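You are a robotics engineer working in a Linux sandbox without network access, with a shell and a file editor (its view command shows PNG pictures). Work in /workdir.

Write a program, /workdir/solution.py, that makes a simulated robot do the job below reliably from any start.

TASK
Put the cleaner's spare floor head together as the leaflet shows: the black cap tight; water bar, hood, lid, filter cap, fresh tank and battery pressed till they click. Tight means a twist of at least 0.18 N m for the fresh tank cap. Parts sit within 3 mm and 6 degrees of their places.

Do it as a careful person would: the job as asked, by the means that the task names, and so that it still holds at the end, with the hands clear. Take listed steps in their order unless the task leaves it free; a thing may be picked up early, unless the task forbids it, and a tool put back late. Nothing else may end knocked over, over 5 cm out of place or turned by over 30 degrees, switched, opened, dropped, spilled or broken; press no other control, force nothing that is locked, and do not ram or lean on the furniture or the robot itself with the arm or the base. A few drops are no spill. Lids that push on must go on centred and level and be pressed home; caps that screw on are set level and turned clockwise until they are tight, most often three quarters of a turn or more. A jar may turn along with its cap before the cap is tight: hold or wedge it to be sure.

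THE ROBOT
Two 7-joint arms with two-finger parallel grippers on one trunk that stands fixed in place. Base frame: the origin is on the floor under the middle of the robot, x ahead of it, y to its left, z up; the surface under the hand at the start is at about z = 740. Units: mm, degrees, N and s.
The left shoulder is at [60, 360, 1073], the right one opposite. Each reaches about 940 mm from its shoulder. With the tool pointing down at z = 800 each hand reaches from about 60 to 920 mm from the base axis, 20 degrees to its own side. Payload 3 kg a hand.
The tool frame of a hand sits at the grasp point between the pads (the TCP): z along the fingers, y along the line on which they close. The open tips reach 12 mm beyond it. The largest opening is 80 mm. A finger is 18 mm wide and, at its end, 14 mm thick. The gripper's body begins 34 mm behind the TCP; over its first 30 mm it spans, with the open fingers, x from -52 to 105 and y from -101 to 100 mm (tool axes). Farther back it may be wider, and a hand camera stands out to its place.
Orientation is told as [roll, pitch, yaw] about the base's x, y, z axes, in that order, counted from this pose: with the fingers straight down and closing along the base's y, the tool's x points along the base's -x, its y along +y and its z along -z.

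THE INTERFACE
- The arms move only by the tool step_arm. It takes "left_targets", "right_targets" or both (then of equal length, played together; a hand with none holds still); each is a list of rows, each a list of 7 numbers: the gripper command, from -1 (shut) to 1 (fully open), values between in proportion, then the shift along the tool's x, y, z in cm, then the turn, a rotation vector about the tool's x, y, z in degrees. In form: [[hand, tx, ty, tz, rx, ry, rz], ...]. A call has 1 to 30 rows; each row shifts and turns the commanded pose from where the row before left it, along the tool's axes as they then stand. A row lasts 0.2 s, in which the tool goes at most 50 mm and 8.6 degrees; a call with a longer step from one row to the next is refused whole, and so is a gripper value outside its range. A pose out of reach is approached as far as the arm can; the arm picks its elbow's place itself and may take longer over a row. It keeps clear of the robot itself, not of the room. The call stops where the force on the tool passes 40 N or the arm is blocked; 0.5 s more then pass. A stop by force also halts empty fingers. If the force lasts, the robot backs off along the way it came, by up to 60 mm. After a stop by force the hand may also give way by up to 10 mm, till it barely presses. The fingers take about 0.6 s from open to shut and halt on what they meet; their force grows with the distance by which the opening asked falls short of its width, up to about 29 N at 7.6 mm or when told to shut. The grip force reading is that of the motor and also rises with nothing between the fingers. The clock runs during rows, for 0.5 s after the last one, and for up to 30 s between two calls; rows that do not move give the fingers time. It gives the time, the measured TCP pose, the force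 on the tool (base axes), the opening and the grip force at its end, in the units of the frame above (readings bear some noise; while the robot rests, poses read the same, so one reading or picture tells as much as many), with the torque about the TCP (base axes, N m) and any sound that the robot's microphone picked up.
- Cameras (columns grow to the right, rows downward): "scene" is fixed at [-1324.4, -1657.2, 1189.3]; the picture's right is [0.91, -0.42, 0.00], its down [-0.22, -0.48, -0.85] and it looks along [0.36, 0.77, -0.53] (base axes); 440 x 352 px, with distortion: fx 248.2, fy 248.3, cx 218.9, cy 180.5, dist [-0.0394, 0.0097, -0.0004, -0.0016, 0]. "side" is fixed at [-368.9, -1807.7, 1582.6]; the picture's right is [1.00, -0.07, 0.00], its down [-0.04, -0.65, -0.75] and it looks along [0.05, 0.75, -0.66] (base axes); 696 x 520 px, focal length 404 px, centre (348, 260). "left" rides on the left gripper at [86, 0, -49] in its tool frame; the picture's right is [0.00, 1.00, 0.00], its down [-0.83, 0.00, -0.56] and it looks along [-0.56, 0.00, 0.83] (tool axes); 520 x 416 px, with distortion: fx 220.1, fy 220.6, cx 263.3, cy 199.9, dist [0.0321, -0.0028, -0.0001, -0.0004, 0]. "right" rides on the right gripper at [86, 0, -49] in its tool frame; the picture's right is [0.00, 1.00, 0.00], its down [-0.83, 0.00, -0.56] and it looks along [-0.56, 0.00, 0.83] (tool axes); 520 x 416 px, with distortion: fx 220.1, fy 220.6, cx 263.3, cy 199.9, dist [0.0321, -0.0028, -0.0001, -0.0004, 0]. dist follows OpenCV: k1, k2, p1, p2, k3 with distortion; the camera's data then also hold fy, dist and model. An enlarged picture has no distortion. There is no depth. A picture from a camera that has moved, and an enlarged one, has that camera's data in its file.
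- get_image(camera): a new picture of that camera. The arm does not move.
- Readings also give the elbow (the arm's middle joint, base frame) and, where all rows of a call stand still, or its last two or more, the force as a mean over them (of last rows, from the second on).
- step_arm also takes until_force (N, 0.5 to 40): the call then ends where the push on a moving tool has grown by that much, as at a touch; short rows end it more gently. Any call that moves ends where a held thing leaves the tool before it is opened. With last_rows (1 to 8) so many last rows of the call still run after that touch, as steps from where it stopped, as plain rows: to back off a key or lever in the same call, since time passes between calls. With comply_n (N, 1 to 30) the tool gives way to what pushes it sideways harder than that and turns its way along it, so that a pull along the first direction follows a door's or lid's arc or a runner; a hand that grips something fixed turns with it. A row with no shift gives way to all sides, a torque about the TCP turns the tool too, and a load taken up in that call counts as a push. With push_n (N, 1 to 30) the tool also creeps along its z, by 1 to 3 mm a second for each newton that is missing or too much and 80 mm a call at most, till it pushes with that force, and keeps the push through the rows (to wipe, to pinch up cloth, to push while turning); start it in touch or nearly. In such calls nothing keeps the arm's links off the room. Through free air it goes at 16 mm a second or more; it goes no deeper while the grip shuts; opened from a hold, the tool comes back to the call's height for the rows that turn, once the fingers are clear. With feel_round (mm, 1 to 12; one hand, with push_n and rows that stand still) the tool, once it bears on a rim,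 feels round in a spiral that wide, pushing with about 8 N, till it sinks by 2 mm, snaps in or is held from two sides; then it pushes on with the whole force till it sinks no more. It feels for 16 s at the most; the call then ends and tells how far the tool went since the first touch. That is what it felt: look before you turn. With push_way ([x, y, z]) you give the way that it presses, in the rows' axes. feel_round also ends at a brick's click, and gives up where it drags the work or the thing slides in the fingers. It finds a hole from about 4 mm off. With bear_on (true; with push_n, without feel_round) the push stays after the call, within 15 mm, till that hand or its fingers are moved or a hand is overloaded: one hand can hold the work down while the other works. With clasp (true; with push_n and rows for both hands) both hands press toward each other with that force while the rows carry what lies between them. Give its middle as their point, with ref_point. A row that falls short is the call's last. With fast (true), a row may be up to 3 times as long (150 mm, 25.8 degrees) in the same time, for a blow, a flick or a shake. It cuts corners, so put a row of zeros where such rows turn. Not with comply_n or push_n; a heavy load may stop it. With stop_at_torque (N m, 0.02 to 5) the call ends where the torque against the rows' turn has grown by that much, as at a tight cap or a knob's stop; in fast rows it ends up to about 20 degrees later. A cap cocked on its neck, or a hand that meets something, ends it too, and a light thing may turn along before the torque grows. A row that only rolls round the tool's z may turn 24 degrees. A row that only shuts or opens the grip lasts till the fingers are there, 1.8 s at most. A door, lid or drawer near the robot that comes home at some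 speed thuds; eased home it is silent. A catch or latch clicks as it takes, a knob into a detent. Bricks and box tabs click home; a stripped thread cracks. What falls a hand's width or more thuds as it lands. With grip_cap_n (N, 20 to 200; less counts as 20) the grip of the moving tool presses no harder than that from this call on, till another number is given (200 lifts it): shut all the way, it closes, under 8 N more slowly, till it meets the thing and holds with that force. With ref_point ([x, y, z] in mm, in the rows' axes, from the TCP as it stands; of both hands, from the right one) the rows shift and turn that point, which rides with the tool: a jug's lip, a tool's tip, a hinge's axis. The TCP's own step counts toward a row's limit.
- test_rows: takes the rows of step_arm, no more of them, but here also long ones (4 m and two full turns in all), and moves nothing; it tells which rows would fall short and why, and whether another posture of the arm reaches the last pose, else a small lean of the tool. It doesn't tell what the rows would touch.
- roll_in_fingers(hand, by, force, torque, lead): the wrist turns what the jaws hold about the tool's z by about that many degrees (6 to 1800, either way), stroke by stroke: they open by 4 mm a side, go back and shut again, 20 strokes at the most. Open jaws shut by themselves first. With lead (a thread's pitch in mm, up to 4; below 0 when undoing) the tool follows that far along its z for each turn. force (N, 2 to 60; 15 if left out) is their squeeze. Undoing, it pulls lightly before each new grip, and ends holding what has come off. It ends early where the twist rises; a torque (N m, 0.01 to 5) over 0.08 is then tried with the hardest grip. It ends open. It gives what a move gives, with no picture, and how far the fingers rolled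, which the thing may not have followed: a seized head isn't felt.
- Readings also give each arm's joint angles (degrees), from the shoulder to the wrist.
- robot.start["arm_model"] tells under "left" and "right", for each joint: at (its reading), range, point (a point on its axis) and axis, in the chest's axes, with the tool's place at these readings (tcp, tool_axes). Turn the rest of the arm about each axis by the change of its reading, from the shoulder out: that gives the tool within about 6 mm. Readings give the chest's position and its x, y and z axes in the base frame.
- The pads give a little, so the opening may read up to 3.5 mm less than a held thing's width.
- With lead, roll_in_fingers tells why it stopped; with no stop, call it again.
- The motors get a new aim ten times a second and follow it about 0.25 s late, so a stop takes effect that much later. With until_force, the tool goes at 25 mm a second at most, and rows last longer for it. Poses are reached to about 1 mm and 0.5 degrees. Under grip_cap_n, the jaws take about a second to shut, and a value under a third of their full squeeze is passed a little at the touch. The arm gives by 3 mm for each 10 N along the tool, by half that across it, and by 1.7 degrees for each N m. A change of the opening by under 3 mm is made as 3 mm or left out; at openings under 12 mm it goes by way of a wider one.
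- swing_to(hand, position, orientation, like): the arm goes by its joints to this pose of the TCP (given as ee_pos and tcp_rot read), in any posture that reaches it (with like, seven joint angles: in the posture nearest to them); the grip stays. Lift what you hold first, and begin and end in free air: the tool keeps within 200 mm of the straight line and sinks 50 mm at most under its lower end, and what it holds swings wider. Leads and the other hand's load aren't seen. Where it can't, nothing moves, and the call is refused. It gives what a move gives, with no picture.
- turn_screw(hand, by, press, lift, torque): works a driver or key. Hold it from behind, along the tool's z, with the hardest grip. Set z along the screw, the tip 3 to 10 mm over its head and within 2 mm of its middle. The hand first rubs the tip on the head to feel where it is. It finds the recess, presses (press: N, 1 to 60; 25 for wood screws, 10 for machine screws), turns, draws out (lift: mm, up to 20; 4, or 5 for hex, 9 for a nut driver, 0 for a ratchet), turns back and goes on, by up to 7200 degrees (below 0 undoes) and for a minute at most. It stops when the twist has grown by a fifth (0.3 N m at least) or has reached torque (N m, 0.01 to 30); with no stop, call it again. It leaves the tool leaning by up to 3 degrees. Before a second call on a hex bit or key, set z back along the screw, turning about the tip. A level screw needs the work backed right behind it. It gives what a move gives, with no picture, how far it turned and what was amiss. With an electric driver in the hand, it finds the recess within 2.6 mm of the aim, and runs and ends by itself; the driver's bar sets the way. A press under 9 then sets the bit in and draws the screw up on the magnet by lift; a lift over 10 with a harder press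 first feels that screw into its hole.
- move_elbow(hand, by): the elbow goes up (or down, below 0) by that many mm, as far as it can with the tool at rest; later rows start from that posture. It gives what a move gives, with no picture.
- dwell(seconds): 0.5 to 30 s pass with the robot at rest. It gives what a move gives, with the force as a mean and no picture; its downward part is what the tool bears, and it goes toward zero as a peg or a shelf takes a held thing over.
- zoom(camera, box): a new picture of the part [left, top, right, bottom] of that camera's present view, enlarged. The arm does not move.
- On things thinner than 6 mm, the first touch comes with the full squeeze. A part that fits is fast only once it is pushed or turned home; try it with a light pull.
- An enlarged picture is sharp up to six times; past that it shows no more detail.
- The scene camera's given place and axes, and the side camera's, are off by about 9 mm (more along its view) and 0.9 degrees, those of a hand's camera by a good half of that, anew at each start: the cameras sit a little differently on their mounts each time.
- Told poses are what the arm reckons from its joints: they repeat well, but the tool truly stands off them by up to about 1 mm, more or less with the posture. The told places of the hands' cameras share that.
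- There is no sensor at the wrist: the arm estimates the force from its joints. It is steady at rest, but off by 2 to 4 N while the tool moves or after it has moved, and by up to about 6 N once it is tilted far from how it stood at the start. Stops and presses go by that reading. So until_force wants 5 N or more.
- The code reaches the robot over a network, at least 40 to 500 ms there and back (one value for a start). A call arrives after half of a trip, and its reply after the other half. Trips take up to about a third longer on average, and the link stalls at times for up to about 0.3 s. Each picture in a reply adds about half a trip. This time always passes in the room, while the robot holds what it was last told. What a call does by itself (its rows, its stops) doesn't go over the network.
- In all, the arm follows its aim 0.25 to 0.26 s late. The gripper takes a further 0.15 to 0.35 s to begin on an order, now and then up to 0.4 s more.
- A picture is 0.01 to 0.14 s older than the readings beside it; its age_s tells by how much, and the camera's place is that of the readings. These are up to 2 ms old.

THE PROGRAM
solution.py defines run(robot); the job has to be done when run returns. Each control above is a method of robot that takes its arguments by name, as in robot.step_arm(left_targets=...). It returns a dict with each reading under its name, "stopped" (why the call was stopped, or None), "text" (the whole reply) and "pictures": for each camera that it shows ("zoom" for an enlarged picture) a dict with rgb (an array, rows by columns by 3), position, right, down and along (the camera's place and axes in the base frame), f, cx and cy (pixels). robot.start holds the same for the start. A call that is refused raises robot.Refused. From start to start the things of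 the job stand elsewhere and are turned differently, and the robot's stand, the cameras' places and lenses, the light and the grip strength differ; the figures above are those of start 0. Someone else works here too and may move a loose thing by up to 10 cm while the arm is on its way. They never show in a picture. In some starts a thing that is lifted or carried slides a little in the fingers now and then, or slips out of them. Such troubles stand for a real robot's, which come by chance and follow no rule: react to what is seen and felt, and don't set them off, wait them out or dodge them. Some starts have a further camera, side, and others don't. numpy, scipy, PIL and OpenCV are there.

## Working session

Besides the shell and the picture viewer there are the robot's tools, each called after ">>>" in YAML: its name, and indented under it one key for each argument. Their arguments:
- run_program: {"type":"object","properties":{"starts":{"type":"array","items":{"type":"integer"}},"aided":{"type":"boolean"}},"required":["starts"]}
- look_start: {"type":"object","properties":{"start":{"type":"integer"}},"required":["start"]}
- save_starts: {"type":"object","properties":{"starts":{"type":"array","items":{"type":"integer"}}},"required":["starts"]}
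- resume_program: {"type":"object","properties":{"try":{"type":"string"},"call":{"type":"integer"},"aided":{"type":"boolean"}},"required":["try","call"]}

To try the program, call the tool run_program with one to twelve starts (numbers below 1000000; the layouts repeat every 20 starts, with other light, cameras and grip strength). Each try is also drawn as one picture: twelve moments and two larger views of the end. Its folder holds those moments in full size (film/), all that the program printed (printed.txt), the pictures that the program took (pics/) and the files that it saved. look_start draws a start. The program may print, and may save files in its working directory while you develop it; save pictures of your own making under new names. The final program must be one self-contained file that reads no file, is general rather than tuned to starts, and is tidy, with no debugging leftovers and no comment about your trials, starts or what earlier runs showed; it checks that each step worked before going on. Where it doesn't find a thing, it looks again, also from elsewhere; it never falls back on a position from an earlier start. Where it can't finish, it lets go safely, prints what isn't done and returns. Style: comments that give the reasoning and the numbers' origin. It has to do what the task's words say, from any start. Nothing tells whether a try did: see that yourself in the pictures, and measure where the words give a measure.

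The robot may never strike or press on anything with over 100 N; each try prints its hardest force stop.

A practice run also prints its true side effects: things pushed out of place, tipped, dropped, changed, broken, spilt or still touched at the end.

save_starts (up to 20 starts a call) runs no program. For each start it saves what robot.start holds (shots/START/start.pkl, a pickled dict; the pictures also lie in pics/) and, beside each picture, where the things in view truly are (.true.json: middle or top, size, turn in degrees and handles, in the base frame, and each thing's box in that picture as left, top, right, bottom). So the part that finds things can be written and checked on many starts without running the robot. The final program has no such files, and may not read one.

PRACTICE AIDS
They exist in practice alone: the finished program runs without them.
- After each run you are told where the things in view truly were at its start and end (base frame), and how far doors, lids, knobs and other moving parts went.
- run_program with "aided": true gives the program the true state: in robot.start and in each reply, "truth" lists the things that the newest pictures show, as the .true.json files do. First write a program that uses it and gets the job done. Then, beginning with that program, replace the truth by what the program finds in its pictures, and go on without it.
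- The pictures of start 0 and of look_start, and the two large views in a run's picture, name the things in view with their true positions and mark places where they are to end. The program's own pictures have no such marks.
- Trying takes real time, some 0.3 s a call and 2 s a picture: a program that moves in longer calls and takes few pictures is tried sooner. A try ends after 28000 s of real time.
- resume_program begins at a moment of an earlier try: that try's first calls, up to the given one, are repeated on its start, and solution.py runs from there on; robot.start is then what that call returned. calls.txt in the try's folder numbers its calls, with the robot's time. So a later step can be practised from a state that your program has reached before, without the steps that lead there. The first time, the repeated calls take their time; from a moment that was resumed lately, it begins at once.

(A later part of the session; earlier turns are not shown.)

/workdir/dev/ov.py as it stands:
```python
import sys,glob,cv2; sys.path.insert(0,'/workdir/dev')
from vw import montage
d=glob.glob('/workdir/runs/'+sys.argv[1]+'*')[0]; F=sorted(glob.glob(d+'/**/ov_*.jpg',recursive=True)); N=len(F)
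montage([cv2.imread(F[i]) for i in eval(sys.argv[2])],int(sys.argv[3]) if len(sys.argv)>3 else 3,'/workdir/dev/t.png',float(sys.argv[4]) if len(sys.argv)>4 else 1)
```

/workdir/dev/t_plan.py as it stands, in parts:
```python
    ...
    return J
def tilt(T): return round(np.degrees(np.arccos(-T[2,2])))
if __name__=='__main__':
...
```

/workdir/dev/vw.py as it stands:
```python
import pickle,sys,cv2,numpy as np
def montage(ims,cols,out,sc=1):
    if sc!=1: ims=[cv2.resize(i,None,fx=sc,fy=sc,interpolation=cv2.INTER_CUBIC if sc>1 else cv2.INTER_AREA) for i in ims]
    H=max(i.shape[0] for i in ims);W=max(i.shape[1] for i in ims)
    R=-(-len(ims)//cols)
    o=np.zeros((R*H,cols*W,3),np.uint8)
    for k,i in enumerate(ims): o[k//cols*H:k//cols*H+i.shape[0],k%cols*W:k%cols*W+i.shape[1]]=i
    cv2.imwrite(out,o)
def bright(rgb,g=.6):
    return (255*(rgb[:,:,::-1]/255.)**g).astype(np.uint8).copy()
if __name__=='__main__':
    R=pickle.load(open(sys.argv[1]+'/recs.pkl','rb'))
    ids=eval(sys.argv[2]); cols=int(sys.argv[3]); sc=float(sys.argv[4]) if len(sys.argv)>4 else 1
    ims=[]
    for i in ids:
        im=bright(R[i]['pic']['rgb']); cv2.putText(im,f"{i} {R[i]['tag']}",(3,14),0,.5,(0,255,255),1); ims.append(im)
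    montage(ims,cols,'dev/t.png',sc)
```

```bash
cd /workdir; sed -i 's/np.arccos(-T\[2,2\])/np.arccos(min(1,-T[2,2]))/' dev/t_plan.py; timeout 570 python3 dev/t_plan.py "[100,101,102,103,104,105,106,107]" > dev/o1.txt & timeout 570 python3 dev/t_plan.py "[108,109,111,113,115,116,117,119]" > dev/o2.txt; wait; cat dev/o1.txt dev/o2.txt
```

```text
100 | 33s | wheel:l21(30,0) | HELP fresh: fresh r26 w70 tilts 0,0 to [695. 100. 768.] 10s | HELP fresh: fresh l21 w33.6 tilts 30,60 to [695. 100. 786.] 5s
101 | 15s
102 | 12s | wheel:l7(0,15) | wheel:l9(30,0) | roller:l7(15,15)
103 | 11s | roller:l7(15,15)
104 | 30s | wheel:l10(30,0) | roller:l7(15,15) | HELP fresh: fresh r23 w70 tilts 0,0 to [668.  70. 768.] 11s | HELP fresh: fresh l20 w33.6 tilts 30,60 to [668.  70. 786.] 4s
105 | 15s
106 | 18s
107 | 11s | wheel:l7(0,15) | hood:l4(16,15)
108 | 21s | wheel:l6(0,15)
109 | 15s | roller:r10(15,15)
111 | 21s | wheel:l7(0,15) | roller:l7(15,15) | HELP fresh: fresh r20 w33.6 tilts 45,45 to [668. 184. 786.] 4s
113 | 14s | wheel:l25(30,0) | sieve:r7(15,15)
115 | 31s | roller:l7(14,14) | HELP fresh: fresh r22 w70 tilts 1,0 to [656. 166. 768.] 11s | HELP fresh: fresh l19 w33.6 tilts 30,60 to [656. 166. 786.] 4s
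116 | 14s
117 | 26s | roller:r11(15,15) | HELP fresh: fresh r20 w70 tilts 0,0 to [620. 139. 768.] 8s | HELP fresh: fresh l18 w33.6 tilts 30,60 to [620. 139. 786.] 4s
119 | 8s | battery:r8(13,15)
```

>>> run_program:
  starts: [38,20]
  aided: true

```text
start 38: the program ran to its end; ended at 920 s after 459 calls; force stops 0; side effects: none; picture: runs/020_start38/film.png
truly, at the start (base frame, mm): floor head chassis middle [533.0, 88.0, 778.0], turned -90.0 degrees; rear wheel middle [681.0, 418.0, 766.0], turned -91.0 degrees; short roller middle [438.0, 355.0, 767.0], turned -91.0 degrees; lint comb middle [576.0, 352.0, 758.0], turned -91.0 degrees; rear wheel middle [680.0, 364.0, 766.0], turned -91.0 degrees; short roller middle [515.0, 354.0, 767.0], turned -91.0 degrees; lint comb middle [618.0, 351.0, 758.0], turned -91.0 degrees; small dirty-water tank middle [653.0, -124.0, 783.0], turned -84.0 degrees; dirt basket middle [674.0, -301.0, 777.0], turned -84.0 degrees; red float middle [480.0, -201.0, 756.0], turned -84.0 degrees; foam filter middle [473.0, -135.0, 755.0], turned -84.0 degrees; inlet sieve middle [477.0, -266.0, 755.0], turned -84.0 degrees; water bar middle [401.0, -222.0, 755.0], turned -71.0 degrees; roller hood middle [562.0, 494.0, 763.0], turned -1.0 degrees; dirty tank lid middle [547.0, -314.0, 757.0], turned -84.0 degrees; filter cap middle [545.0, -130.0, 757.0], turned -84.0 degrees
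truly, at the end (base frame, mm): floor head chassis middle [533.0, 88.0, 778.0], turned -90.0 degrees; rear wheel middle [649.0, 179.0, 763.0], turned -90.0 degrees; short roller middle [431.0, 20.0, 765.0], turned -90.0 degrees; lint comb middle [466.0, 20.0, 776.0], turned -90.0 degrees; rear wheel middle [649.0, -4.0, 763.0], turned -90.0 degrees; short roller middle [432.0, 157.0, 765.0], turned -90.0 degrees; lint comb middle [466.0, 156.0, 776.0], turned -90.0 degrees; small dirty-water tank middle [567.0, 6.0, 819.0], turned 171.0 degrees; dirt basket middle [566.0, 5.0, 817.0], turned 171.0 degrees; red float middle [567.0, 5.0, 800.0], turned -135.0 degrees; foam filter middle [555.0, -23.0, 885.0], turned -165.0 degrees; inlet sieve middle [477.0, -266.0, 755.0], turned -84.0 degrees; water bar middle [495.0, 88.0, 776.0], turned -90.0 degrees; roller hood middle [438.0, 88.0, 799.0], turned -90.0 degrees; dirty tank lid middle [567.0, 6.0, 866.0], turned 171.0 degrees; filter cap middle [545.0, -130.0, 757.0], turned -84.0 degrees
TROUBLE foam the jaws did not close on it
TROUBLE foam it does not sit in its place
TROUBLE foam it does not show in the fingers as it should
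TROUBLE foam it is not where it was
TROUBLE foam no grip is found for it
TROUBLE foam no grip is found for it
TROUBLE foam it is not where it was
TROUBLE foam no grip is found for it
TROUBLE foam no grip is found for it
TROUBLE foam no grip is found for it
Stopped: no grip is found for it. Not fitted: foam filter, filter cap, fresh tank, sieve, black cap, battery.

start 20: the program ran to its end; ended at 620 s after 336 calls; force stops 0; side effects: none; picture: runs/020_start20/film.png
truly, at the start (base frame, mm): floor head chassis middle [528.0, 106.0, 778.0], turned -97.0 degrees; rear wheel middle [673.0, 427.0, 766.0], turned -90.0 degrees; short roller middle [431.0, 359.0, 767.0], turned -90.0 degrees; lint comb middle [569.0, 359.0, 758.0], turned -90.0 degrees; rear wheel middle [750.0, 373.0, 762.0], turned 140.0 degrees; short roller middle [508.0, 359.0, 767.0], turned -90.0 degrees; lint comb middle [611.0, 359.0, 758.0], turned -90.0 degrees; small dirty-water tank middle [782.0, -180.0, 779.0], turned -5.0 degrees; dirt basket middle [652.0, -303.0, 777.0], turned -90.0 degrees; red float middle [470.0, -183.0, 756.0], turned -90.0 degrees; foam filter middle [470.0, -117.0, 755.0], turned -90.0 degrees; inlet sieve middle [460.0, -247.0, 755.0], turned -90.0 degrees; water bar middle [414.0, -215.0, 757.0], turned -90.0 degrees; roller hood middle [552.0, 500.0, 763.0], turned 0.0 degrees; dirty tank lid middle [524.0, -303.0, 757.0], turned -90.0 degrees; filter cap middle [542.0, -119.0, 757.0], turned -90.0 degrees
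truly, at the end (base frame, mm): floor head chassis middle [528.0, 106.0, 778.0], turned -97.0 degrees; rear wheel middle [631.0, 0.0, 763.0], turned -97.0 degrees; short roller middle [435.0, 186.0, 765.0], turned -97.0 degrees; lint comb middle [470.0, 183.0, 776.0], turned -97.0 degrees; rear wheel middle [654.0, 184.0, 763.0], turned 83.0 degrees; short roller middle [419.0, 51.0, 765.0], turned -97.0 degrees; lint comb middle [453.0, 47.0, 776.0], turned -97.0 degrees; small dirty-water tank middle [549.0, 12.0, 801.0], turned -97.0 degrees; dirt basket middle [549.0, 12.0, 799.0], turned -97.0 degrees; red float middle [550.0, 11.0, 782.0], turned -22.0 degrees; foam filter middle [470.0, -118.0, 755.0], turned 80.0 degrees; inlet sieve middle [460.0, -247.0, 755.0], turned -90.0 degrees; water bar middle [490.0, 111.0, 776.0], turned -97.0 degrees; roller hood middle [434.0, 118.0, 799.0], turned -97.0 degrees; dirty tank lid middle [549.0, 12.0, 848.0], turned -97.0 degrees; filter cap middle [542.0, -119.0, 757.0], turned -90.0 degrees
TROUBLE foam the jaws did not close on it
TROUBLE foam the jaws did not close on it
TROUBLE foam it does not show in the fingers as it should
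TROUBLE foam the jaws did not close on it
TROUBLE foam it does not sit in its place
TROUBLE foam it does not show in the fingers as it should
TROUBLE foam it does not show in the fingers as it should
TROUBLE foam the jaws did not close on it
TROUBLE foam the jaws did not close on it
TROUBLE foam the jaws did not close on it
Stopped: the jaws did not close on it. Not fitted: foam filter, filter cap, fresh tank, sieve, black cap, battery.
```

```bash
cd /workdir; cp runs/020_start38/moves.txt /tmp/a.txt 2>/dev/null || find runs/020_start38 -name moves.txt; grep -v '^   #' runs/020_start38/moves.txt | cut -c1-190 | head -130
```

```text
mount left [ 0.8  1.8  0.   0.1  0.3 -0.2] 0.91
mount right [ 2.4  1.8 10.3  0.4  0.1 -0.5] 0.81
found chassis:0.38 leaflet:0.33 hood:0.39 bar:0.68 roller:0.55 roller:0.54 basket:0.28 float:0.60 foam:0.70 comb:0.29 comb:0.28 sieve:0.52 filter_cap:0.56 fresh:0.36 battery:0.35 lid:0.39 di
[step 0 at call 24, 36 s]
wheel left cost 6.5 pick [680.3 363.5 787.2   0.   -0.   -1.1] place [649.8  -4.3 792.7   0.1  -0.   -0. ] room 10 5.3
 seen [ 0.7  0.7  0.4  0.  -0.1 -0.2] 0.75 0.72 [0.71 0.9 ]
 held [ 0.1  0.   0.5  0.1  1.  -0.1] 0.71 wide [ 1.3  0.7 -2.7] 0.71
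 seat [-0.6 -0.1  0.2] 0.72
 short -0.3 off [-0.2 -0.1] drop 10.0
 check [ 0.  -1.2  1.7  0.3 -0.2  0.1] 0.63 0.65 free [ 0.1 -3.4  4.6  0.1 -0.6 -0.2] 0.62
[step 1 at call 39, 65 s]
wheel left cost 4.6 pick [681.4 417.3 787.2   0.    0.   -0.3] place [649.5 180.1 790.    0.2  -0.   -0.1] room 10 5.9
 seen [ 0.9  0.8  0.6  0.   0.4 -0.7] 0.72 0.7 [0.74 0.92]
 held [ 0.2  0.1  0.5  0.1 -0.2  0.1] 0.71 wide [-1.   0.8  3. ] 0.7
 seat [-0.4 -0.1 -0.4] 0.7
 short 0.5 off [-0.4 -0.4] drop 7.0
 check [ 0.8 -1.3  1.7  0.2 -0.3 -0.4] 0.68 0.68 free [ 0.9 -2.9  3.9 -0.2 -0.8 -0.6] 0.66
[step 2 at call 53, 84 s]
roller left cost 4.5 pick [438.1 355.1 774.2  -0.4  -0.4 -91. ] place [431.4  19.9 787.7   0.2   0.2 -90. ] room 10 5.8
 seen [ 0.1 -0.2  0.2 -0.1 -0.2 -0.3] 0.71 0.8 [0.9 0.9]
 held [ 0.9  0.1 -0.9  0.   0.3 -0.1] 0.56 wide [ 0.9 -0.9  0.3] 0.56
 seat [-0.3  0.4  1.6] 0.69
 short 0.4 off [-0.3 -0.2] drop 17.0
 check [ 0.5  0.5 -0.   1.1 -0.   0. ] 0.59 0.62 free [-0.  -0.1  1.  -0.6 -0.3 -0.2] 0.64
[step 3 at call 67, 106 s]
roller left cost 4.4 pick [515.  353.3 774.6  -0.4  -0.4 -91.1] place [431.3 156.2 789.5   0.    0.  -90.1] room 10 5.9
 seen [ 0.3 -1.7 -0.1 -0.2 -0.4  0. ] 0.72 0.78 [0.81 0.9 ]
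 held [ 0.5 -0.  -0.6 -0.   0.2  0.1] 0.54 wide [ 0.5 -0.6  0.2] 0.54
 seat [-0.2  0.   0.3] 0.7
 short -0.1 off [-0.1  0.7] drop 17.0
 check [0.  0.1 0.8 0.  0.5 0.3] 0.65 0.68 free [ 0.   0.   0.8 -2.3  0.6  0.4] 0.65
[step 4 at call 81, 126 s]
comb left cost 5.8 pick [576.3 353.7 773.7  -0.4  -0.4 -91.5] place [466.1  20.  799.   -0.   -0.1 -90.1] room 10 3.0
 seen [-0.8 -2.6 -0.8 -0.8 -0.5  0.5] 0.67 0.69 [0.81 0.84]
 held [ 0.5  0.  -1.2  0.2  1.1  0. ] 0.61 wide [-1.5  0.8 11.3] 0.61
 seat [-0.3  0.4  0.2] 0.66
 short 0.1 off [-0.5 -0.2] drop 7.0
 check [ 0.4  0.7 -0.7  0.6 -0.  -0.1] 0.74 0.69 free [ 0.4  1.  -0.7  1.2 -0.  -0.1] 0.74
[step 5 at call 95, 148 s]
comb left cost 5.8 pick [618.6 353.8 772.5  -0.   -0.  -91.4] place [465.8 156.2 798.7   0.3  -0.2 -90. ] room 10 3.0
 seen [-2.2 -2.3  0.3 -0.4 -0.   0.4] 0.69 0.7 [0.85 0.85]
 held [-0.1  0.  -1.   0.5 -0.1  0.1] 0.71 wide [-0.8 -1.4  9.7] 0.63
 seat [ 0.1 -0.3  0.2] 0.71
 short 0.7 off [-0.1 -0.4] drop 7.0
 check [-0.3  0.6 -0.8  0.9  0.1  0.1] 0.73 0.69 free [-0.3  0.7 -0.8  1.1  0.1  0.1] 0.72
[step 6 at call 109, 170 s]
bar right cost 4.9 pick [ 401.6 -222.1  769.8   -1.2    0.9  109.1] place [495.1  87.9 791.6  -0.2  -0.1  89.9] room 10 3.5
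 seen [ 0.5 -0.4  0.4 -2.3  0.2  0.3] 0.87 0.98 [0.92 0.87]
 held [ 0.2 -0.  -0.3 -0.2 -0.2  0.2] 0.68 wide [ 0.2 -0.4 -0.2] 0.67
 seat [-0.1  0.   0.1] 0.55
 short 1.3 off [-0.1 -0.1] drop 0.0
 pushed -0.2 True
[step 7 at call 125, 202 s]
hood left cost 2.4 pick [561.6 493.3 781.5  -0.   -0.1  -1.2] place [438.6  87.8 816.4   0.3   0.  -90.1] room 10 10
 seen [ 1.   0.3 -1.5 -1.4  0.2  0.1] 0.6 0.63 [0.81 0.83]
 held [ 0.1 -0.1 -0.6  1.1 -0.5  0.3] 0.55 wide [ 0.2 -0.6 -0.5] 0.54
 seat [ 0.   0.1 -0.4] 0.59
 short 1.9 off [0.4 0.5] drop 0.0
 pushed 0.6 True
[step 8 at call 142, 246 s]
dirty right cost 3.0 pick [ 654.  -124.5  813.4    0.    -0.1    6.5] place [564.8  -4.2 831.6  -0.   -0.   -0.1] room 10 10
 seen [ 0.   0.9  1.1 -0.4  0.7 -0.4] 0.57 0.54 [0.69 0.74]
 held [-0.3  0.   0.4 -0.1  0.3 -0. ] 0.58 wide [-0.3  0.4  0.3] 0.59
 seat [0.3 0.4 0.1] 0.64
 short 0.5 off [0.2 0.2] drop 0.0
 check [ 1.2 -0.6  0.8 -0.4 -1.3 -0.1] 0.57 0.57 free [ 1.2 -0.6  1.  -0.3 -1.3 -0.1] 0.53
[step 9 at call 157, 271 s]
basket right cost 2.8 pick [ 674.9 -301.8  804.5    0.1   -0.1   96. ] place [565.4  -4.1 825.6  -0.1  -0.2  89.9] room 10 10
 seen [ 1.6  1.  -0.5  0.1 -0.3  0.2] 0.65 0.72 [0.87 0.94]
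 held [-0.3 -0.1 -0.7 -0.1  0.3  0.1] 0.51 wide [-0.2 -0.7  0.3] 0.5
 seat [-0.9  0.7  0.3] 0.55
 holder [ 0.1 -0.1 -0.1] 0.56
 short 0.9 off [0.  0.4] drop 0.0
 check [-0.3  0.   0.9  0.3  0.5  0.2] 0.68 0.43 free [-0.3  0.   0.9  0.3  0.5  0.2] 0.68
[step 10 at call 171, 297 s]
float right cost 5.1 pick [ 481.2 -201.4  763.2   -0.1    0.2   44.7] place [564.9  -3.3 825.7   0.2   0.4  90.1] room 7.2 3.7
 seen [-0.7  0.6  0.4  0.2 -0.5  0.4] 0.77 0.88 [0.95 0.95]
 held [-0.   0.  -0.4 -0.1 -0.2 -0. ] 0.78 wide [-0.  -0.4 -0.2] 0.79
 seat [0.2 0.7 0.1] 0.5
 holder [0.  0.4 0.2] 0.71
 short -0.2 off [-0.5  0.8] drop 36.0
 check [ 0.   0.5  0.9 -0.1 -0.2 -0. ] 0.79 0.2 free [ 1.3  0.6  2.3  0.1 -0.7 -0.1] 0.81
[step 11 at call 185, 323 s]
lid right cost 2.6 pick [ 547.8 -314.7  771.9   -0.3    0.3   96. ] place [565.1  -3.6 862.3   0.2   0.1  90. ] room 10 10
 seen [ 0.6  1.1  0.7  0.5 -0.4  0.2] 0.7 0.74 [0.87 0.83]
 held [ 0.4  0.1  0.1 -0.1  0.1 -0.1] 0.71 wide [0.4 0.1 0.1] 0.72
 seat [ 0.2  0.3 -0.6] 0.55
 holder [ 0.1  0.  -0. ] 0.66
 short 2.1 off [-0.3 -0.2] drop 0.0
 pushed 0.6 True
[step 12 at call 200, 358 s]
foam right cost 6.8 pick [ 474.1 -135.8  766.9    0.2   -0.2   90.1] place [565.4  -3.2 874.7   0.1   0.3  60. ] room 10 2.2
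 seen [-1.   1.2  0.7  0.8 -0.4 -0.2] 0.81 0.93 [0.93 0.95]
 again foam 0.72 [ 473.5 -135.6  744.3   -0.2    0.4    0.6]
TROUBLE foam the jaws did not close on it
foam right cost 6.8 pick [ 473.6 -135.5  768.3   -0.2    0.2   75.6] place [565.4  -3.2 874.7   0.1   0.3  60. ] room 10 2.2
 seen [-0.2  0.5  0.2  1.  -0.5  0.1] 0.77 0.88 [0.94 0.94]
 held [-0.8 -0.   1.6 -0.   0.6  0. ] 0.32 wide [-4.7  4.1 -1.1] 0.31
 seat [0.4 0.2 0.3] 0.53
 holder [-0.  -0.   0.1] 0.73
 short 1.6 off [0.  0.2] drop 2.0
 check [ 0.6 -0.4  4.7 -0.1 -0.5  0. ] 0.71 0.79 free [ 1.9 -1.2  6.4 -0.7 -1.6 -0.7] 0.61
 check [ 0.9 -0.2  4.9 -0.4 -0.7 -0.1] 0.74 0.83 free [ 0.9 -0.2  5.  -0.4 -0.8 -0.2] 0.74
TROUBLE foam it does not sit in its place
foam right cost 8.2 pick [564.6  -4.5 877.8  -0.2   0.1 119.7] place [564.7  -3.8 874.8   0.2   0.   59.8] room 4.9 2.2
 seen [ 0.3  0.2  1.2 -0.  -0.4  0. ] 0.73 0.82 [0.93 0.87]
 held [-2.5 -0.1  1.3  0.5  3.   0. ] 0.26 wide [-10.8   7.5  -4.4] 0.43
 seat [ 0.5  0.4 -0.7] 0.34
 holder [ 0.  -0.1 -0.1] 0.15
 held [-0.   0.   0.  -0.4 -0.2 -0.1] 0.46 wide [ 0.2 -0.2 -0. ] 0.48
 seat [ 0.2 -0.6  0.4] 0.29
 chassis again 0.31 [ 1.   0.2 -0.6  0.4 -0.3 -0. ]
 held [-0.4 -0.1  0.3 -0.1 -0.3  0.1] 0.39 wide [ 1.4 -1.   0.5] 0.36
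 seat [-0.   0.8  0.3] 0.41
 holder [-0.4 -0.7 -0.2] 0.16
 short 8.6 off [-0.   0.4] drop 2.0
 held [-1.4 -0.2 -1.   0.6 -6.5  0.4] 0.33 wide [ 0.4 -7.8  2.9] 0.4
 seat [ 0.6 -0.1 -0.5] 0.34
 holder [-0.9 -0.6 -0.1] 0.16
 held [ 0.   0.  -1.3  0.4  1.9  0.1] 0.29 wide [-1.8 -4.7 10.3] 0.27
TROUBLE foam it does not show in the fingers as it should
foam right cost 7.0 pick [565.   -4.3 884.8  -0.1   0.1  74.4] place [565.4  -3.8 874.5   0.3  -0.2  59.9] room 10 2.2
 seen [-2.   1.1  0.2  0.1 -0.3 -0.1] 0.18 0.16 [0.95 0.  ]
 again foam 0.04 [540.3  13.9 780.8  78.5 -61.3 -57.2]
found foam:0.70
TROUBLE foam it is not where it was
found foam:0.70 sieve:0.52 filter_cap:0.56 fresh:0.36 battery:0.35 cap:0.39
TROUBLE foam no grip is found for it
found foam:0.70 sieve:0.52 filter_cap:0.56 fresh:0.36 battery:0.35 cap:0.39
TROUBLE foam no grip is found for it
```

```bash
cd /workdir; sed -n '/^\[step 12/,$p' runs/020_start38/moves.txt | cut -c1-200 | head -75
```

```text
[step 12 at call 200, 358 s]
foam right cost 6.8 pick [ 474.1 -135.8  766.9    0.2   -0.2   90.1] place [565.4  -3.2 874.7   0.1   0.3  60. ] room 10 2.2
   #201 379s step r [474.0, -135.4, 851.2] [-0.2, -0.1, 90.4] F[-0.1, 0.3, -1.6] T[-0.13, -0.21, 0.02] w80.0 g0.1   
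 seen [-1.   1.2  0.7  0.8 -0.4 -0.2] 0.81 0.93 [0.93 0.95]
   #203 381s step r [472.6, -134.7, 822.4] [-0.3, -1.0, 90.1] F[-0.2, -0.4, -1.6] T[0.03, -0.19, -0.04] w49.0 g0.0   
   #204 384s step r [472.8, -135.0, 767.1] [-0.1, -0.9, 89.8] F[0.7, -0.2, 0.1] T[0.07, -0.02, -0.03] w49.0 g0.1 {'until_force': 8}  
   #205 385s step r [472.8, -135.0, 767.4] [-0.1, -0.9, 89.8] F[0.6, -0.3, -0.3] T[0.07, -0.02, -0.03] w23.6 g20.5  STOP stopped in row 2 (right hand): the held thing left the tool; the commanded pose
   #206 386s step r [472.8, -134.9, 767.4] [-0.1, -0.9, 89.8] F[0.7, -0.2, -0.1] T[0.07, -0.01, -0.03] w48.8 g0.1   
   #207 388s step r [472.8, -135.7, 827.3] [-0.1, -0.9, 89.8] F[0.8, -0.3, -2.8] T[0.09, -0.05, -0.1] w48.8 g0.0   
   #208 392s step r [521.9, -205.0, 950.1] [0.1, 24.2, -0.2] F[0.2, 0.0, -1.9] T[-0.04, 0.12, -0.01] w80.0 g0.0   
   #210 394s step r [621.0, -134.4, 950.1] [0.1, 24.2, -0.1] F[0.0, -1.2, -2.2] T[0.04, 0.08, -0.11] w80.0 g0.0   
   #212 396s step r [521.6, -64.4, 950.2] [-0.1, 24.0, -0.1] F[0.6, -0.5, -2.2] T[0.07, 0.03, -0.05] w80.0 g0.1   
 again foam 0.72 [ 473.5 -135.6  744.3   -0.2    0.4    0.6]
TROUBLE foam the jaws did not close on it
foam right cost 6.8 pick [ 473.6 -135.5  768.3   -0.2    0.2   75.6] place [565.4  -3.2 874.7   0.1   0.3  60. ] room 10 2.2
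   #214 401s step r [473.9, -136.1, 851.7] [-0.3, 0.1, 75.9] F[0.2, -1.0, -0.7] T[0.13, -0.02, 0.09] w80.0 g0.0   
 seen [-0.2  0.5  0.2  1.  -0.5  0.1] 0.77 0.88 [0.94 0.94]
   #216 403s step r [473.2, -135.3, 823.5] [-0.3, -0.6, 75.9] F[0.8, 0.1, -1.9] T[-0.03, -0.03, -0.08] w48.8 g0.0   
   #217 406s step r [473.6, -135.5, 768.1] [0.1, -1.0, 75.9] F[0.4, -0.4, -0.8] T[0.04, 0.09, 0.02] w48.8 g0.1 {'until_force': 8}  
   #218 407s step r [473.6, -135.7, 768.3] [0.1, -1.0, 75.8] F[0.5, -0.7, -0.7] T[0.08, 0.11, 0.02] w27.2 g7.8  STOP stopped in row 3 (right hand): the held thing left the tool; the commanded pose is 
   #219 409s step r [473.2, -135.7, 798.6] [0.1, -1.0, 75.8] F[0.6, -0.5, -2.0] T[0.1, -0.03, -0.02] w27.2 g7.7   
   #220 412s step r [565.8, -2.9, 902.5] [0.5, 0.2, 60.1] F[-1.1, -0.4, -1.7] T[-0.04, -0.09, 0.09] w27.2 g7.4   
 held [-0.8 -0.   1.6 -0.   0.6  0. ] 0.32 wide [-4.7  4.1 -1.1] 0.31
 seat [0.4 0.2 0.3] 0.53
 holder [-0.  -0.   0.1] 0.73
   #222 414s step r [565.4, -4.0, 889.8] [-0.1, -0.6, 60.1] F[1.2, -0.9, -1.7] T[0.01, 0.07, 0.08] w27.2 g7.7   
   #223 415s step r [565.2, -3.7, 878.3] [-0.1, -0.7, 60.1] F[0.4, -1.0, 3.1] T[0.09, -0.07, 0.01] w27.2 g7.5 {'until_force': 8}  
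 short 1.6 off [0.  0.2] drop 2.0
   #224 416s step r [565.3, -3.6, 877.2] [-0.1, -0.7, 60.1] F[-0.2, -0.5, 0.4] T[0.04, -0.12, 0.02] w41.0 g0.1   
   #225 418s step r [565.3, -4.3, 921.7] [-0.1, -0.7, 60.1] F[-0.5, 0.4, -2.8] T[-0.02, -0.12, -0.06] w41.0 g0.1   
   #226 420s step r [565.3, -3.4, 945.6] [0.2, -0.3, 60.1] F[0.7, 0.3, -3.1] T[0.06, -0.06, -0.01] w80.0 g0.0   
 check [ 0.6 -0.4  4.7 -0.1 -0.5  0. ] 0.71 0.79 free [ 1.9 -1.2  6.4 -0.7 -1.6 -0.7] 0.61
   #228 424s step r [565.2, -4.2, 945.5] [0.2, -0.1, 150.1] F[0.4, -0.3, -2.5] T[0.1, -0.02, -0.06] w80.0 g0.0   
 check [ 0.9 -0.2  4.9 -0.4 -0.7 -0.1] 0.74 0.83 free [ 0.9 -0.2  5.  -0.4 -0.8 -0.2] 0.74
TROUBLE foam it does not sit in its place
foam right cost 8.2 pick [564.6  -4.5 877.8  -0.2   0.1 119.7] place [564.7  -3.8 874.8   0.2   0.   59.8] room 4.9 2.2
   #230 427s step r [564.9, -4.9, 950.9] [0.2, -0.2, 119.6] F[-0.3, -0.8, -2.1] T[0.06, -0.01, -0.17] w80.0 g0.0   
 seen [ 0.3  0.2  1.2 -0.  -0.4  0. ] 0.73 0.82 [0.93 0.87]
   #232 428s step r [565.0, -4.9, 934.0] [0.3, 0.3, 119.6] F[-0.3, 0.9, -2.1] T[0.0, 0.04, -0.12] w49.0 g0.2   
   #233 431s step r [564.9, -5.2, 878.7] [0.0, 0.6, 119.6] F[-0.4, 1.2, -1.6] T[-0.14, -0.12, -0.06] w49.0 g0.1 {'until_force': 8}  
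   #234 433s step r [565.2, -5.2, 878.8] [-0.1, 0.6, 119.6] F[0.0, 1.0, -1.8] T[-0.11, -0.13, -0.06] w27.4 g7.6  STOP stopped in row 3 (right hand): the held thing left the tool; the commanded pose is
   #235 434s step r [565.1, -5.7, 908.1] [-0.1, 0.6, 119.6] F[-0.1, 0.4, -4.1] T[0.06, -0.02, -0.08] w27.4 g7.3   
   #236 437s step r [564.5, -3.7, 902.3] [0.0, -0.1, 59.8] F[0.0, 1.0, -3.4] T[-0.03, 0.0, -0.02] w27.6 g7.2   
 held [-2.5 -0.1  1.3  0.5  3.   0. ] 0.26 wide [-10.8   7.5  -4.4] 0.43
 seat [ 0.5  0.4 -0.7] 0.34
 holder [ 0.  -0.1 -0.1] 0.15
   #238 439s step r [559.4, -13.0, 910.8] [-0.3, 4.0, 59.8] F[-0.4, 1.2, -4.0] T[-0.13, -0.09, -0.12] w27.6 g7.6   
 held [-0.   0.   0.  -0.4 -0.2 -0.1] 0.46 wide [ 0.2 -0.2 -0. ] 0.48
 seat [ 0.2 -0.6  0.4] 0.29
   #240 442s step r [581.7, 19.1, 950.4] [-0.1, 24.1, -0.2] F[0.2, -1.7, -2.1] T[0.08, 0.08, -0.15] w27.6 g7.8   
   #242 444s step r [634.0, 53.6, 949.7] [-0.1, 24.1, -0.1] F[-0.1, -1.1, -1.5] T[0.1, -0.07, -0.17] w27.6 g7.9   
   #244 446s step r [571.0, 148.0, 950.2] [-0.1, 24.1, -0.1] F[0.0, -2.4, -3.3] T[0.2, 0.05, -0.23] w27.4 g8.0   
 chassis again 0.31 [ 1.   0.2 -0.6  0.4 -0.3 -0. ]
   #246 451s step r [559.3, -13.8, 911.1] [-1.5, 4.2, 60.1] F[-0.4, -0.2, -2.2] T[0.06, 0.01, 0.06] w27.4 g7.6   
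 held [-0.4 -0.1  0.3 -0.1 -0.3  0.1] 0.39 wide [ 1.4 -1.   0.5] 0.36
 seat [-0.   0.8  0.3] 0.41
 holder [-0.4 -0.7 -0.2] 0.16
   #248 454s step r [559.6, -12.4, 900.0] [-1.2, 4.5, 60.3] F[1.1, -1.8, 7.6] T[0.09, 0.07, 0.03] w23.8 g20.4   
   #249 455s step r [558.8, -12.8, 892.1] [-1.2, 4.6, 60.3] F[0.5, -0.5, 0.3] T[0.04, -0.03, -0.06] w28.9 g5.8 {'until_force': 8} STOP stopped in row 3 (right hand): the force on the tool changed by a
 short 8.6 off [-0.   0.4] drop 2.0
   #250 457s step r [558.7, -13.3, 912.3] [-1.2, 4.6, 60.2] F[0.0, 1.3, -3.6] T[-0.08, 0.04, 0.08] w29.1 g4.8   
 held [-1.4 -0.2 -1.   0.6 -6.5  0.4] 0.33 wide [ 0.4 -7.8  2.9] 0.4
 seat [ 0.6 -0.1 -0.5] 0.34
 holder [-0.9 -0.6 -0.1] 0.16
   #252 458s step r [558.3, -15.3, 910.0] [-0.8, 11.3, 60.0] F[0.3, -0.2, -2.1] T[0.05, 0.1, -0.02] w29.1 g6.0   
 held [ 0.   0.  -1.3  0.4  1.9  0.1] 0.29 wide [-1.8 -4.7 10.3] 0.27
TROUBLE foam it does not show in the fingers as it should
   #254 460s step r [558.3, -15.4, 915.6] [-0.7, 11.2, 60.0] F[-0.6, 0.3, -3.4] T[-0.03, 0.0, -0.06] w28.9 g4.8   
   #255 461s step r [558.4, -15.6, 916.5] [-1.2, 11.4, 59.9] F[0.1, 0.6, -3.3] T[-0.04, 0.04, -0.03] w28.9 g5.2   
   #256 463s step r [558.0, -15.1, 892.6] [-1.1, 11.4, 59.9] F[-0.4, -0.3, -1.0] T[-0.04, -0.07, -0.08] w29.1 g5.4 {'until_force': 8} STOP stopped in row 7 (right hand): the force on the tool changed 
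   #257 464s step r [558.0, -15.2, 892.6] [-1.2, 11.4, 59.9] F[0.0, -0.4, -1.2] T[-0.03, -0.06, -0.09] w42.0 g0.0   
   #258 466s step r [557.6, -15.4, 937.8] [-1.1, 11.4, 59.9] F[0.1, -0.4, -2.3] T[-0.05, -0.03, -0.08] w42.0 g0.1   
foam right cost 7.0 pick [565.   -4.3 884.8  -0.1   0.1  74.4] place [565.4  -3.8 874.5   0.3  -0.2  59.9] room 10 2.2
   #259 468s step r [565.3, -4.5, 957.8] [-0.4, 0.5, 74.5] F[-0.3, 0.1, -2.3] T[0.01, -0.17, -0.05] w80.0 g0.1   
 seen [-2.   1.1  0.2  0.1 -0.3 -0.1] 0.18 0.16 [0.95 0.  ]
```

```bash
cd /workdir; grep -n -i -A16 "^foam" runs/013_start18/moves.txt | cut -c1-260 | head -40; grep -n "foam" dev/job.py dev/parts.py dev/arm.py | cut -c1-250; sed -n '/^\[step 12/,$p' runs/020_start20/moves.txt | grep -E "w(2|3)[0-9]\.|TROUB|check|held" | cut -c1-220 | head -30
```

```text
267:foam right cost 5.8 pick [ 474. -136.  768.] open 48.6 drop 2.0 clear 10 2.2
268-   #236 376s step r [472.8, -135.3, 843.2] [0.3, -0.2, 150.3] F[-0.6, -0.1, 1.6] w79.9 g0.0   
269- seen [-0.96  0.85 -0.36  0.1   0.3   0.  ] 0.68 0.92
270-   #238 377s step r [473.0, -135.1, 828.1] [0.0, -0.7, 150.3] F[0.3, 0.1, 1.9] w48.8 g0.0   
271-   #239 380s step r [473.3, -134.7, 766.7] [0.0, -0.7, 150.2] F[0.3, -0.2, 1.1] w48.8 g0.0 {'until_force': 8}  
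272-   #240 382s step r [473.3, -134.7, 766.9] [0.0, -0.7, 150.2] F[0.4, -0.1, 1.3] w30.4 g3.1  STOP stopped in row 1 (right hand): the held thing left the tool; the commanded pose is now the measured one stopped in row 1 (right hand): the held thing left the 
273-   #241 383s step r [473.2, -134.7, 766.9] [0.0, -0.7, 150.2] F[0.2, 0.1, 1.6] w30.4 g3.2   
274-   #242 384s step r [472.8, -135.4, 796.9] [0.0, -0.7, 150.2] F[0.5, -0.1, -0.6] w30.4 g3.2   
275-   #243 388s step r [565.1, -3.4, 904.7] [-0.2, 0.1, 59.9] F[-1.6, 1.4, 0.5] w30.4 g3.2   
276- held [-1.5  0.4  0.5 -1.   0.3 -0. ] 0.47 seat [-0.4  0.3 -0.2 -0.3 -0.2  0. ] 0.51
277-   #245 390s step r [565.4, -4.9, 891.1] [-0.4, -0.5, 60.0] F[0.4, 0.6, 0.7] w30.4 g2.7   
278-   #246 391s step r [564.4, -5.5, 889.2] [-0.9, -0.2, 60.0] F[-0.9, -0.5, 0.1] w30.4 g3.0   
279-   #247 392s step r [565.4, -4.8, 876.1] [-0.8, 0.1, 59.7] F[-0.4, 0.9, 2.4] w30.4 g3.2 {'until_force': 8}  
280- short 0.3 off [0.5 0.4]
281-   #248 393s step r [565.3, -5.1, 875.1] [-0.8, 0.1, 59.7] F[-0.2, 0.5, 0.8] w41.2 g0.1   
282-   #249 394s step r [565.4, -5.1, 875.3] [-0.8, 0.1, 59.7] F[-0.2, 0.6, 0.8] w41.2 g0.1   
283-   #250 396s step r [564.9, -4.8, 920.7] [-0.8, 0.1, 59.7] F[0.1, 0.3, -1.3] w41.2 g0.0   
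dev/job.py:19: foam=Kind('foam',0,grip((0,0,24),'y',34.6),12.3,drop=(2,)),
dev/job.py:30:  ('dirty',(92,32,22)),('basket',(92,32,26)),('float',(92,32,29.8)),('lid',(92,32,94)),('foam',(92,32,109)),('vent',(92,32,109.5)),('fresh',(-92,32,22)),('sieve',(-92,9,94.2)),('cap',(-92,9,94)),('battery',(0,14,22))]
dev/job.py:171:        arm.grip(g.width-4 if p.key=='foam' else 0); arm.grip(arm.opening)
dev/job.py:172:        if abs(arm.read('grip_width')+1.5-g.width)>4 and p.key!='foam':
dev/parts.py:27: foam=[lathe([(17.3,0),(17.3,20.8),(16.1,22)],'green')],
dev/parts.py:33:NAMES={'floor head chassis':'chassis','rear wheel':'wheel','short roller':'roller','lint comb':'comb','small dirty-water tank':'dirty','dirt basket':'basket','red float':'float','foam filter':'foam','inlet sieve':'sieve','water bar':'
   #204 385s step r [470.7, -117.7, 767.8] [-0.1, -0.9, 90.1] F[-0.1, 0.2, 0.1] T[0.06, 0.13, 0.25] w23.4 g17.4  STOP stopped in row 3 (right hand): the held thing left the tool; the commanded pose is now the 
TROUBLE foam the jaws did not close on it
   #217 407s step r [470.7, -117.5, 768.0] [-0.1, -0.7, 60.3] F[-1.0, -0.7, -0.1] T[0.26, 0.0, 0.11] w23.4 g17.8  STOP stopped in row 3 (right hand): the held thing left the tool; the commanded pose is now the 
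TROUBLE foam the jaws did not close on it
   #230 429s step r [471.5, -117.0, 767.7] [0.0, -1.0, 119.4] F[-0.7, 1.1, 0.2] T[0.0, -0.12, 0.29] w27.6 g6.9  STOP stopped in row 2 (right hand): the held thing left the tool; the commanded pose is now the 
   #231 430s step r [470.9, -117.2, 797.6] [0.0, -1.0, 119.4] F[-1.0, 0.5, -2.0] T[0.14, -0.19, -0.02] w27.6 g6.5   
   #232 434s step r [550.4, 11.2, 903.3] [0.2, 0.8, 52.9] F[-1.0, 0.6, -0.7] T[-0.04, -0.03, 0.23] w27.6 g6.7   
 held [-0.   0.2  0.6 -0.5  1.4  0. ] 0.27 wide [-2.4  2.3  0.4] 0.29
TROUBLE foam it does not show in the fingers as it should
   #234 435s step r [550.6, 10.9, 908.9] [0.2, 0.8, 53.0] F[-0.9, 1.3, -1.9] T[-0.04, -0.02, 0.05] w27.6 g6.1   
   #235 438s step r [470.7, -116.4, 798.0] [0.5, -0.2, 53.1] F[-1.1, 1.2, -0.1] T[-0.04, -0.06, 0.18] w27.6 g5.8   
   #236 440s step r [471.7, -116.0, 767.3] [0.4, -0.4, 53.1] F[-1.5, 0.5, -0.2] T[-0.06, 0.08, 0.11] w24.8 g21.8 {'until_force': 8} STOP stopped in row 8 (right hand): the force on the tool changed by as much as was aske
   #243 455s step r [470.3, -116.2, 767.4] [0.2, -1.1, 128.4] F[-1.4, 0.6, -0.2] T[0.12, 0.05, 0.16] w23.4 g16.9  STOP stopped in row 3 (right hand): the held thing left the tool; the commanded pose is now the 
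TROUBLE foam the jaws did not close on it
   #256 480s step r [470.1, -115.2, 768.2] [-0.2, -0.8, 105.3] F[-0.4, 0.4, 0.2] T[0.07, 0.23, -0.04] w28.7 g1.8  STOP stopped in row 2 (right hand): the held thing left the tool; the commanded pose is now the 
   #257 481s step r [469.7, -115.4, 792.7] [-0.2, -0.8, 105.3] F[-1.6, 0.2, -1.1] T[0.09, -0.07, 0.06] w24.1 g19.1  STOP stopped in row 4 (right hand): the held thing left the tool; the commanded pose is now the 
   #258 484s step r [550.4, 11.5, 903.9] [0.0, 0.6, 53.0] F[-1.1, 0.7, -0.7] T[-0.05, 0.0, 0.08] w27.3 g0.1   
 check [ 0.9 -0.4 -8.   1.   1.5  0.1] 0.28 0.06 free [ 4.2 -2.  -3.6  0.5 -1.1  0.4] 0.26
 check [-0.3  0.4 -9.2  1.3  2.4  0.2] 0.22 0.04 free [-1.2  0.  -9.7  0.   4.9  0. ] 0.24
TROUBLE foam it does not sit in its place
   #275 514s step r [470.8, -115.0, 768.3] [0.0, -0.4, 104.7] F[0.4, 2.1, 0.1] T[-0.04, 0.1, 0.01] w26.6 g7.7  STOP stopped in row 2 (right hand): the held thing left the tool; the commanded pose is now the 
   #276 515s step r [471.2, -114.5, 798.5] [0.0, -0.4, 104.6] F[-0.3, 1.1, -2.2] T[-0.1, -0.05, -0.04] w26.2 g8.4   
   #277 518s step r [549.9, 11.3, 904.2] [0.2, 0.4, 52.6] F[-1.0, 0.8, 0.2] T[-0.03, 0.04, 0.18] w26.2 g8.2   
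 held [-1.4  0.   0.7 -0.1  0.8  0. ] 0.25 wide [-2.6  1.6  0.4] 0.24
TROUBLE foam it does not show in the fingers as it should
   #279 520s step r [550.0, 11.0, 908.4] [0.2, 0.4, 52.7] F[-0.6, 0.5, -1.1] T[0.09, -0.01, 0.04] w26.2 g7.7   
   #280 522s step r [469.7, -115.3, 798.3] [0.5, -0.4, 52.8] F[-0.2, 0.3, -0.7] T[-0.1, 0.08, 0.09] w26.2 g8.5   
   #281 525s step r [470.7, -114.9, 767.6] [0.5, -0.4, 52.7] F[0.3, 0.2, -1.1] T[0.04, 0.08, 0.08] w26.2 g8.5 {'until_force': 8} STOP stopped in row 8 (right hand): the force on the tool changed by as much as was asked; 
   #288 538s step r [470.4, -115.0, 767.3] [0.2, -1.3, 112.7] F[-0.6, 0.6, 0.5] T[0.17, -0.08, 0.17] w27.3 g6.9  STOP stopped in row 3 (right hand): the held thing left the tool; the commanded pose is now the 
   #289 539s step r [470.5, -115.1, 796.9] [0.2, -1.3, 112.7] F[-0.1, 0.3, -2.0] T[0.04, 0.14, 0.04] w27.3 g6.6   
```

```bash
cd /workdir; ls runs/020_start38 | grep -c ov_; python3 dev/ov.py 020_start38 "[52,53,54,55,56,57,58,59,60]" 3 1
```

```text
128
```

View /workdir/dev/t.png

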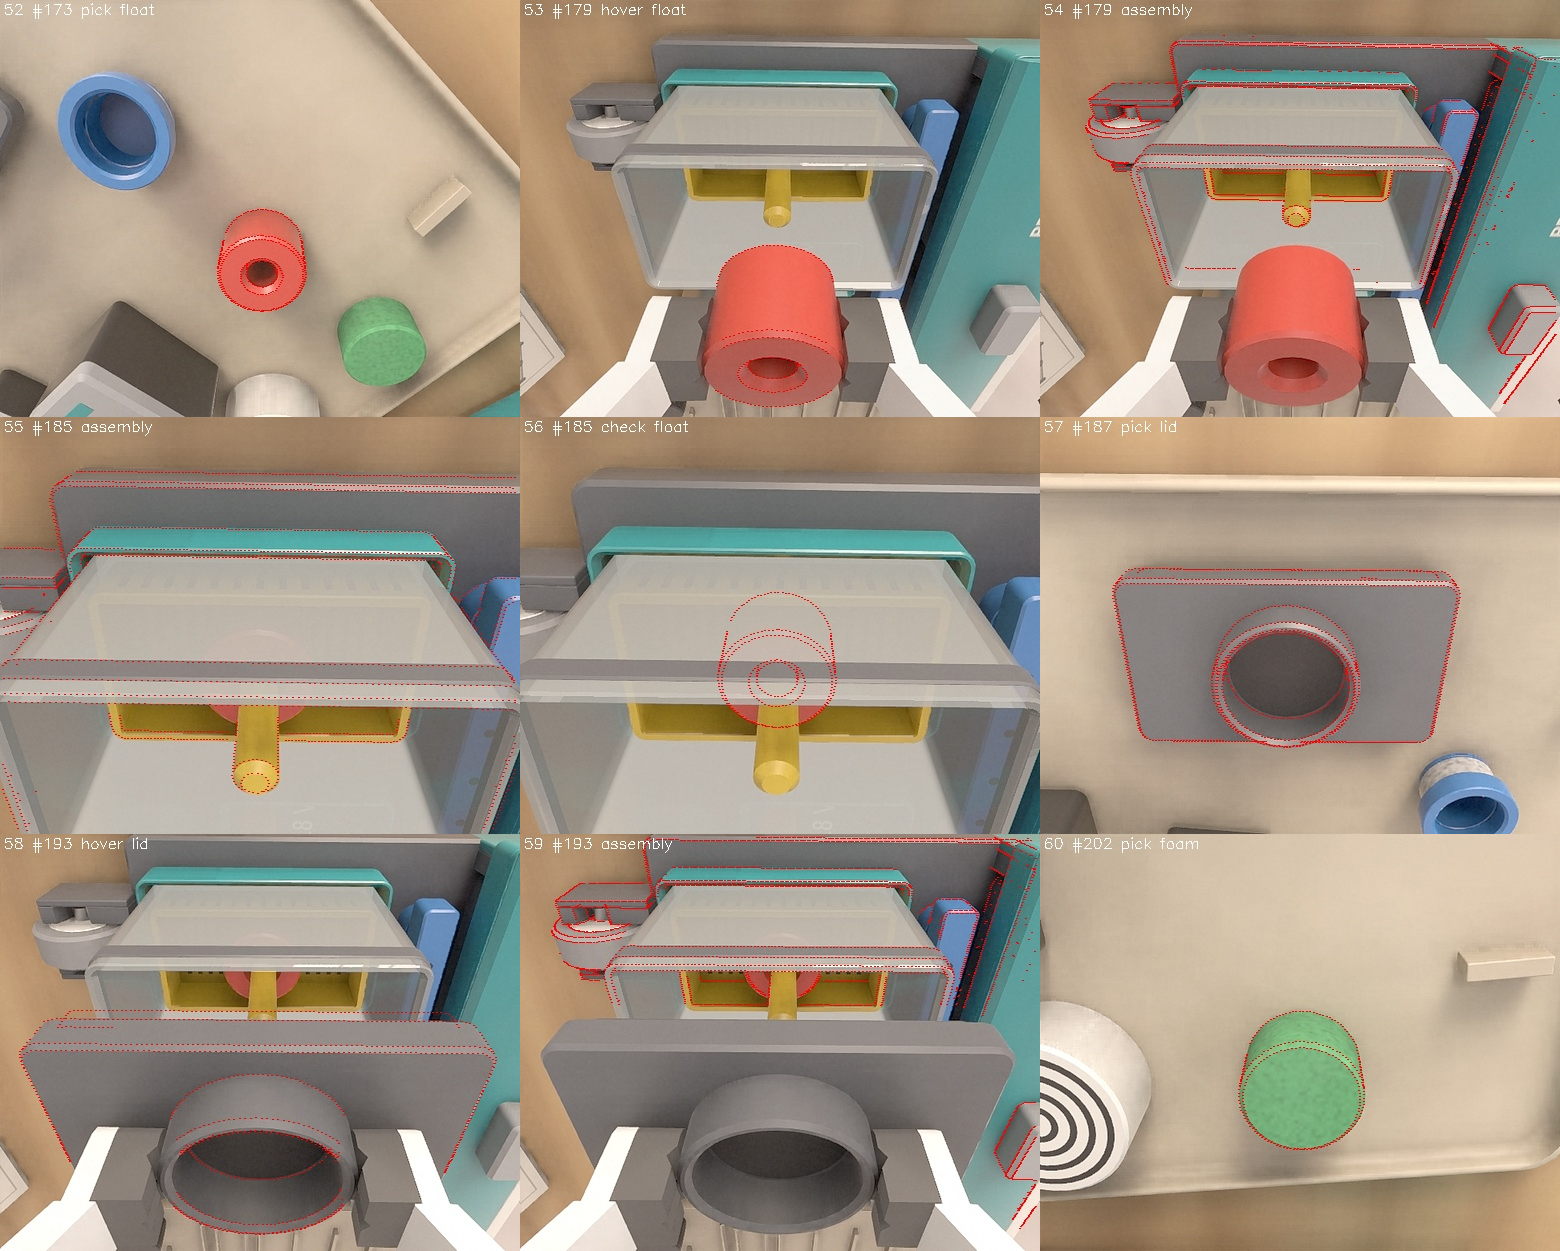

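```bash
cd /workdir; python3 dev/ov.py 020_start38 "[64,67,69,71,78,80]" 3 .8
```

```text
(no output)
```

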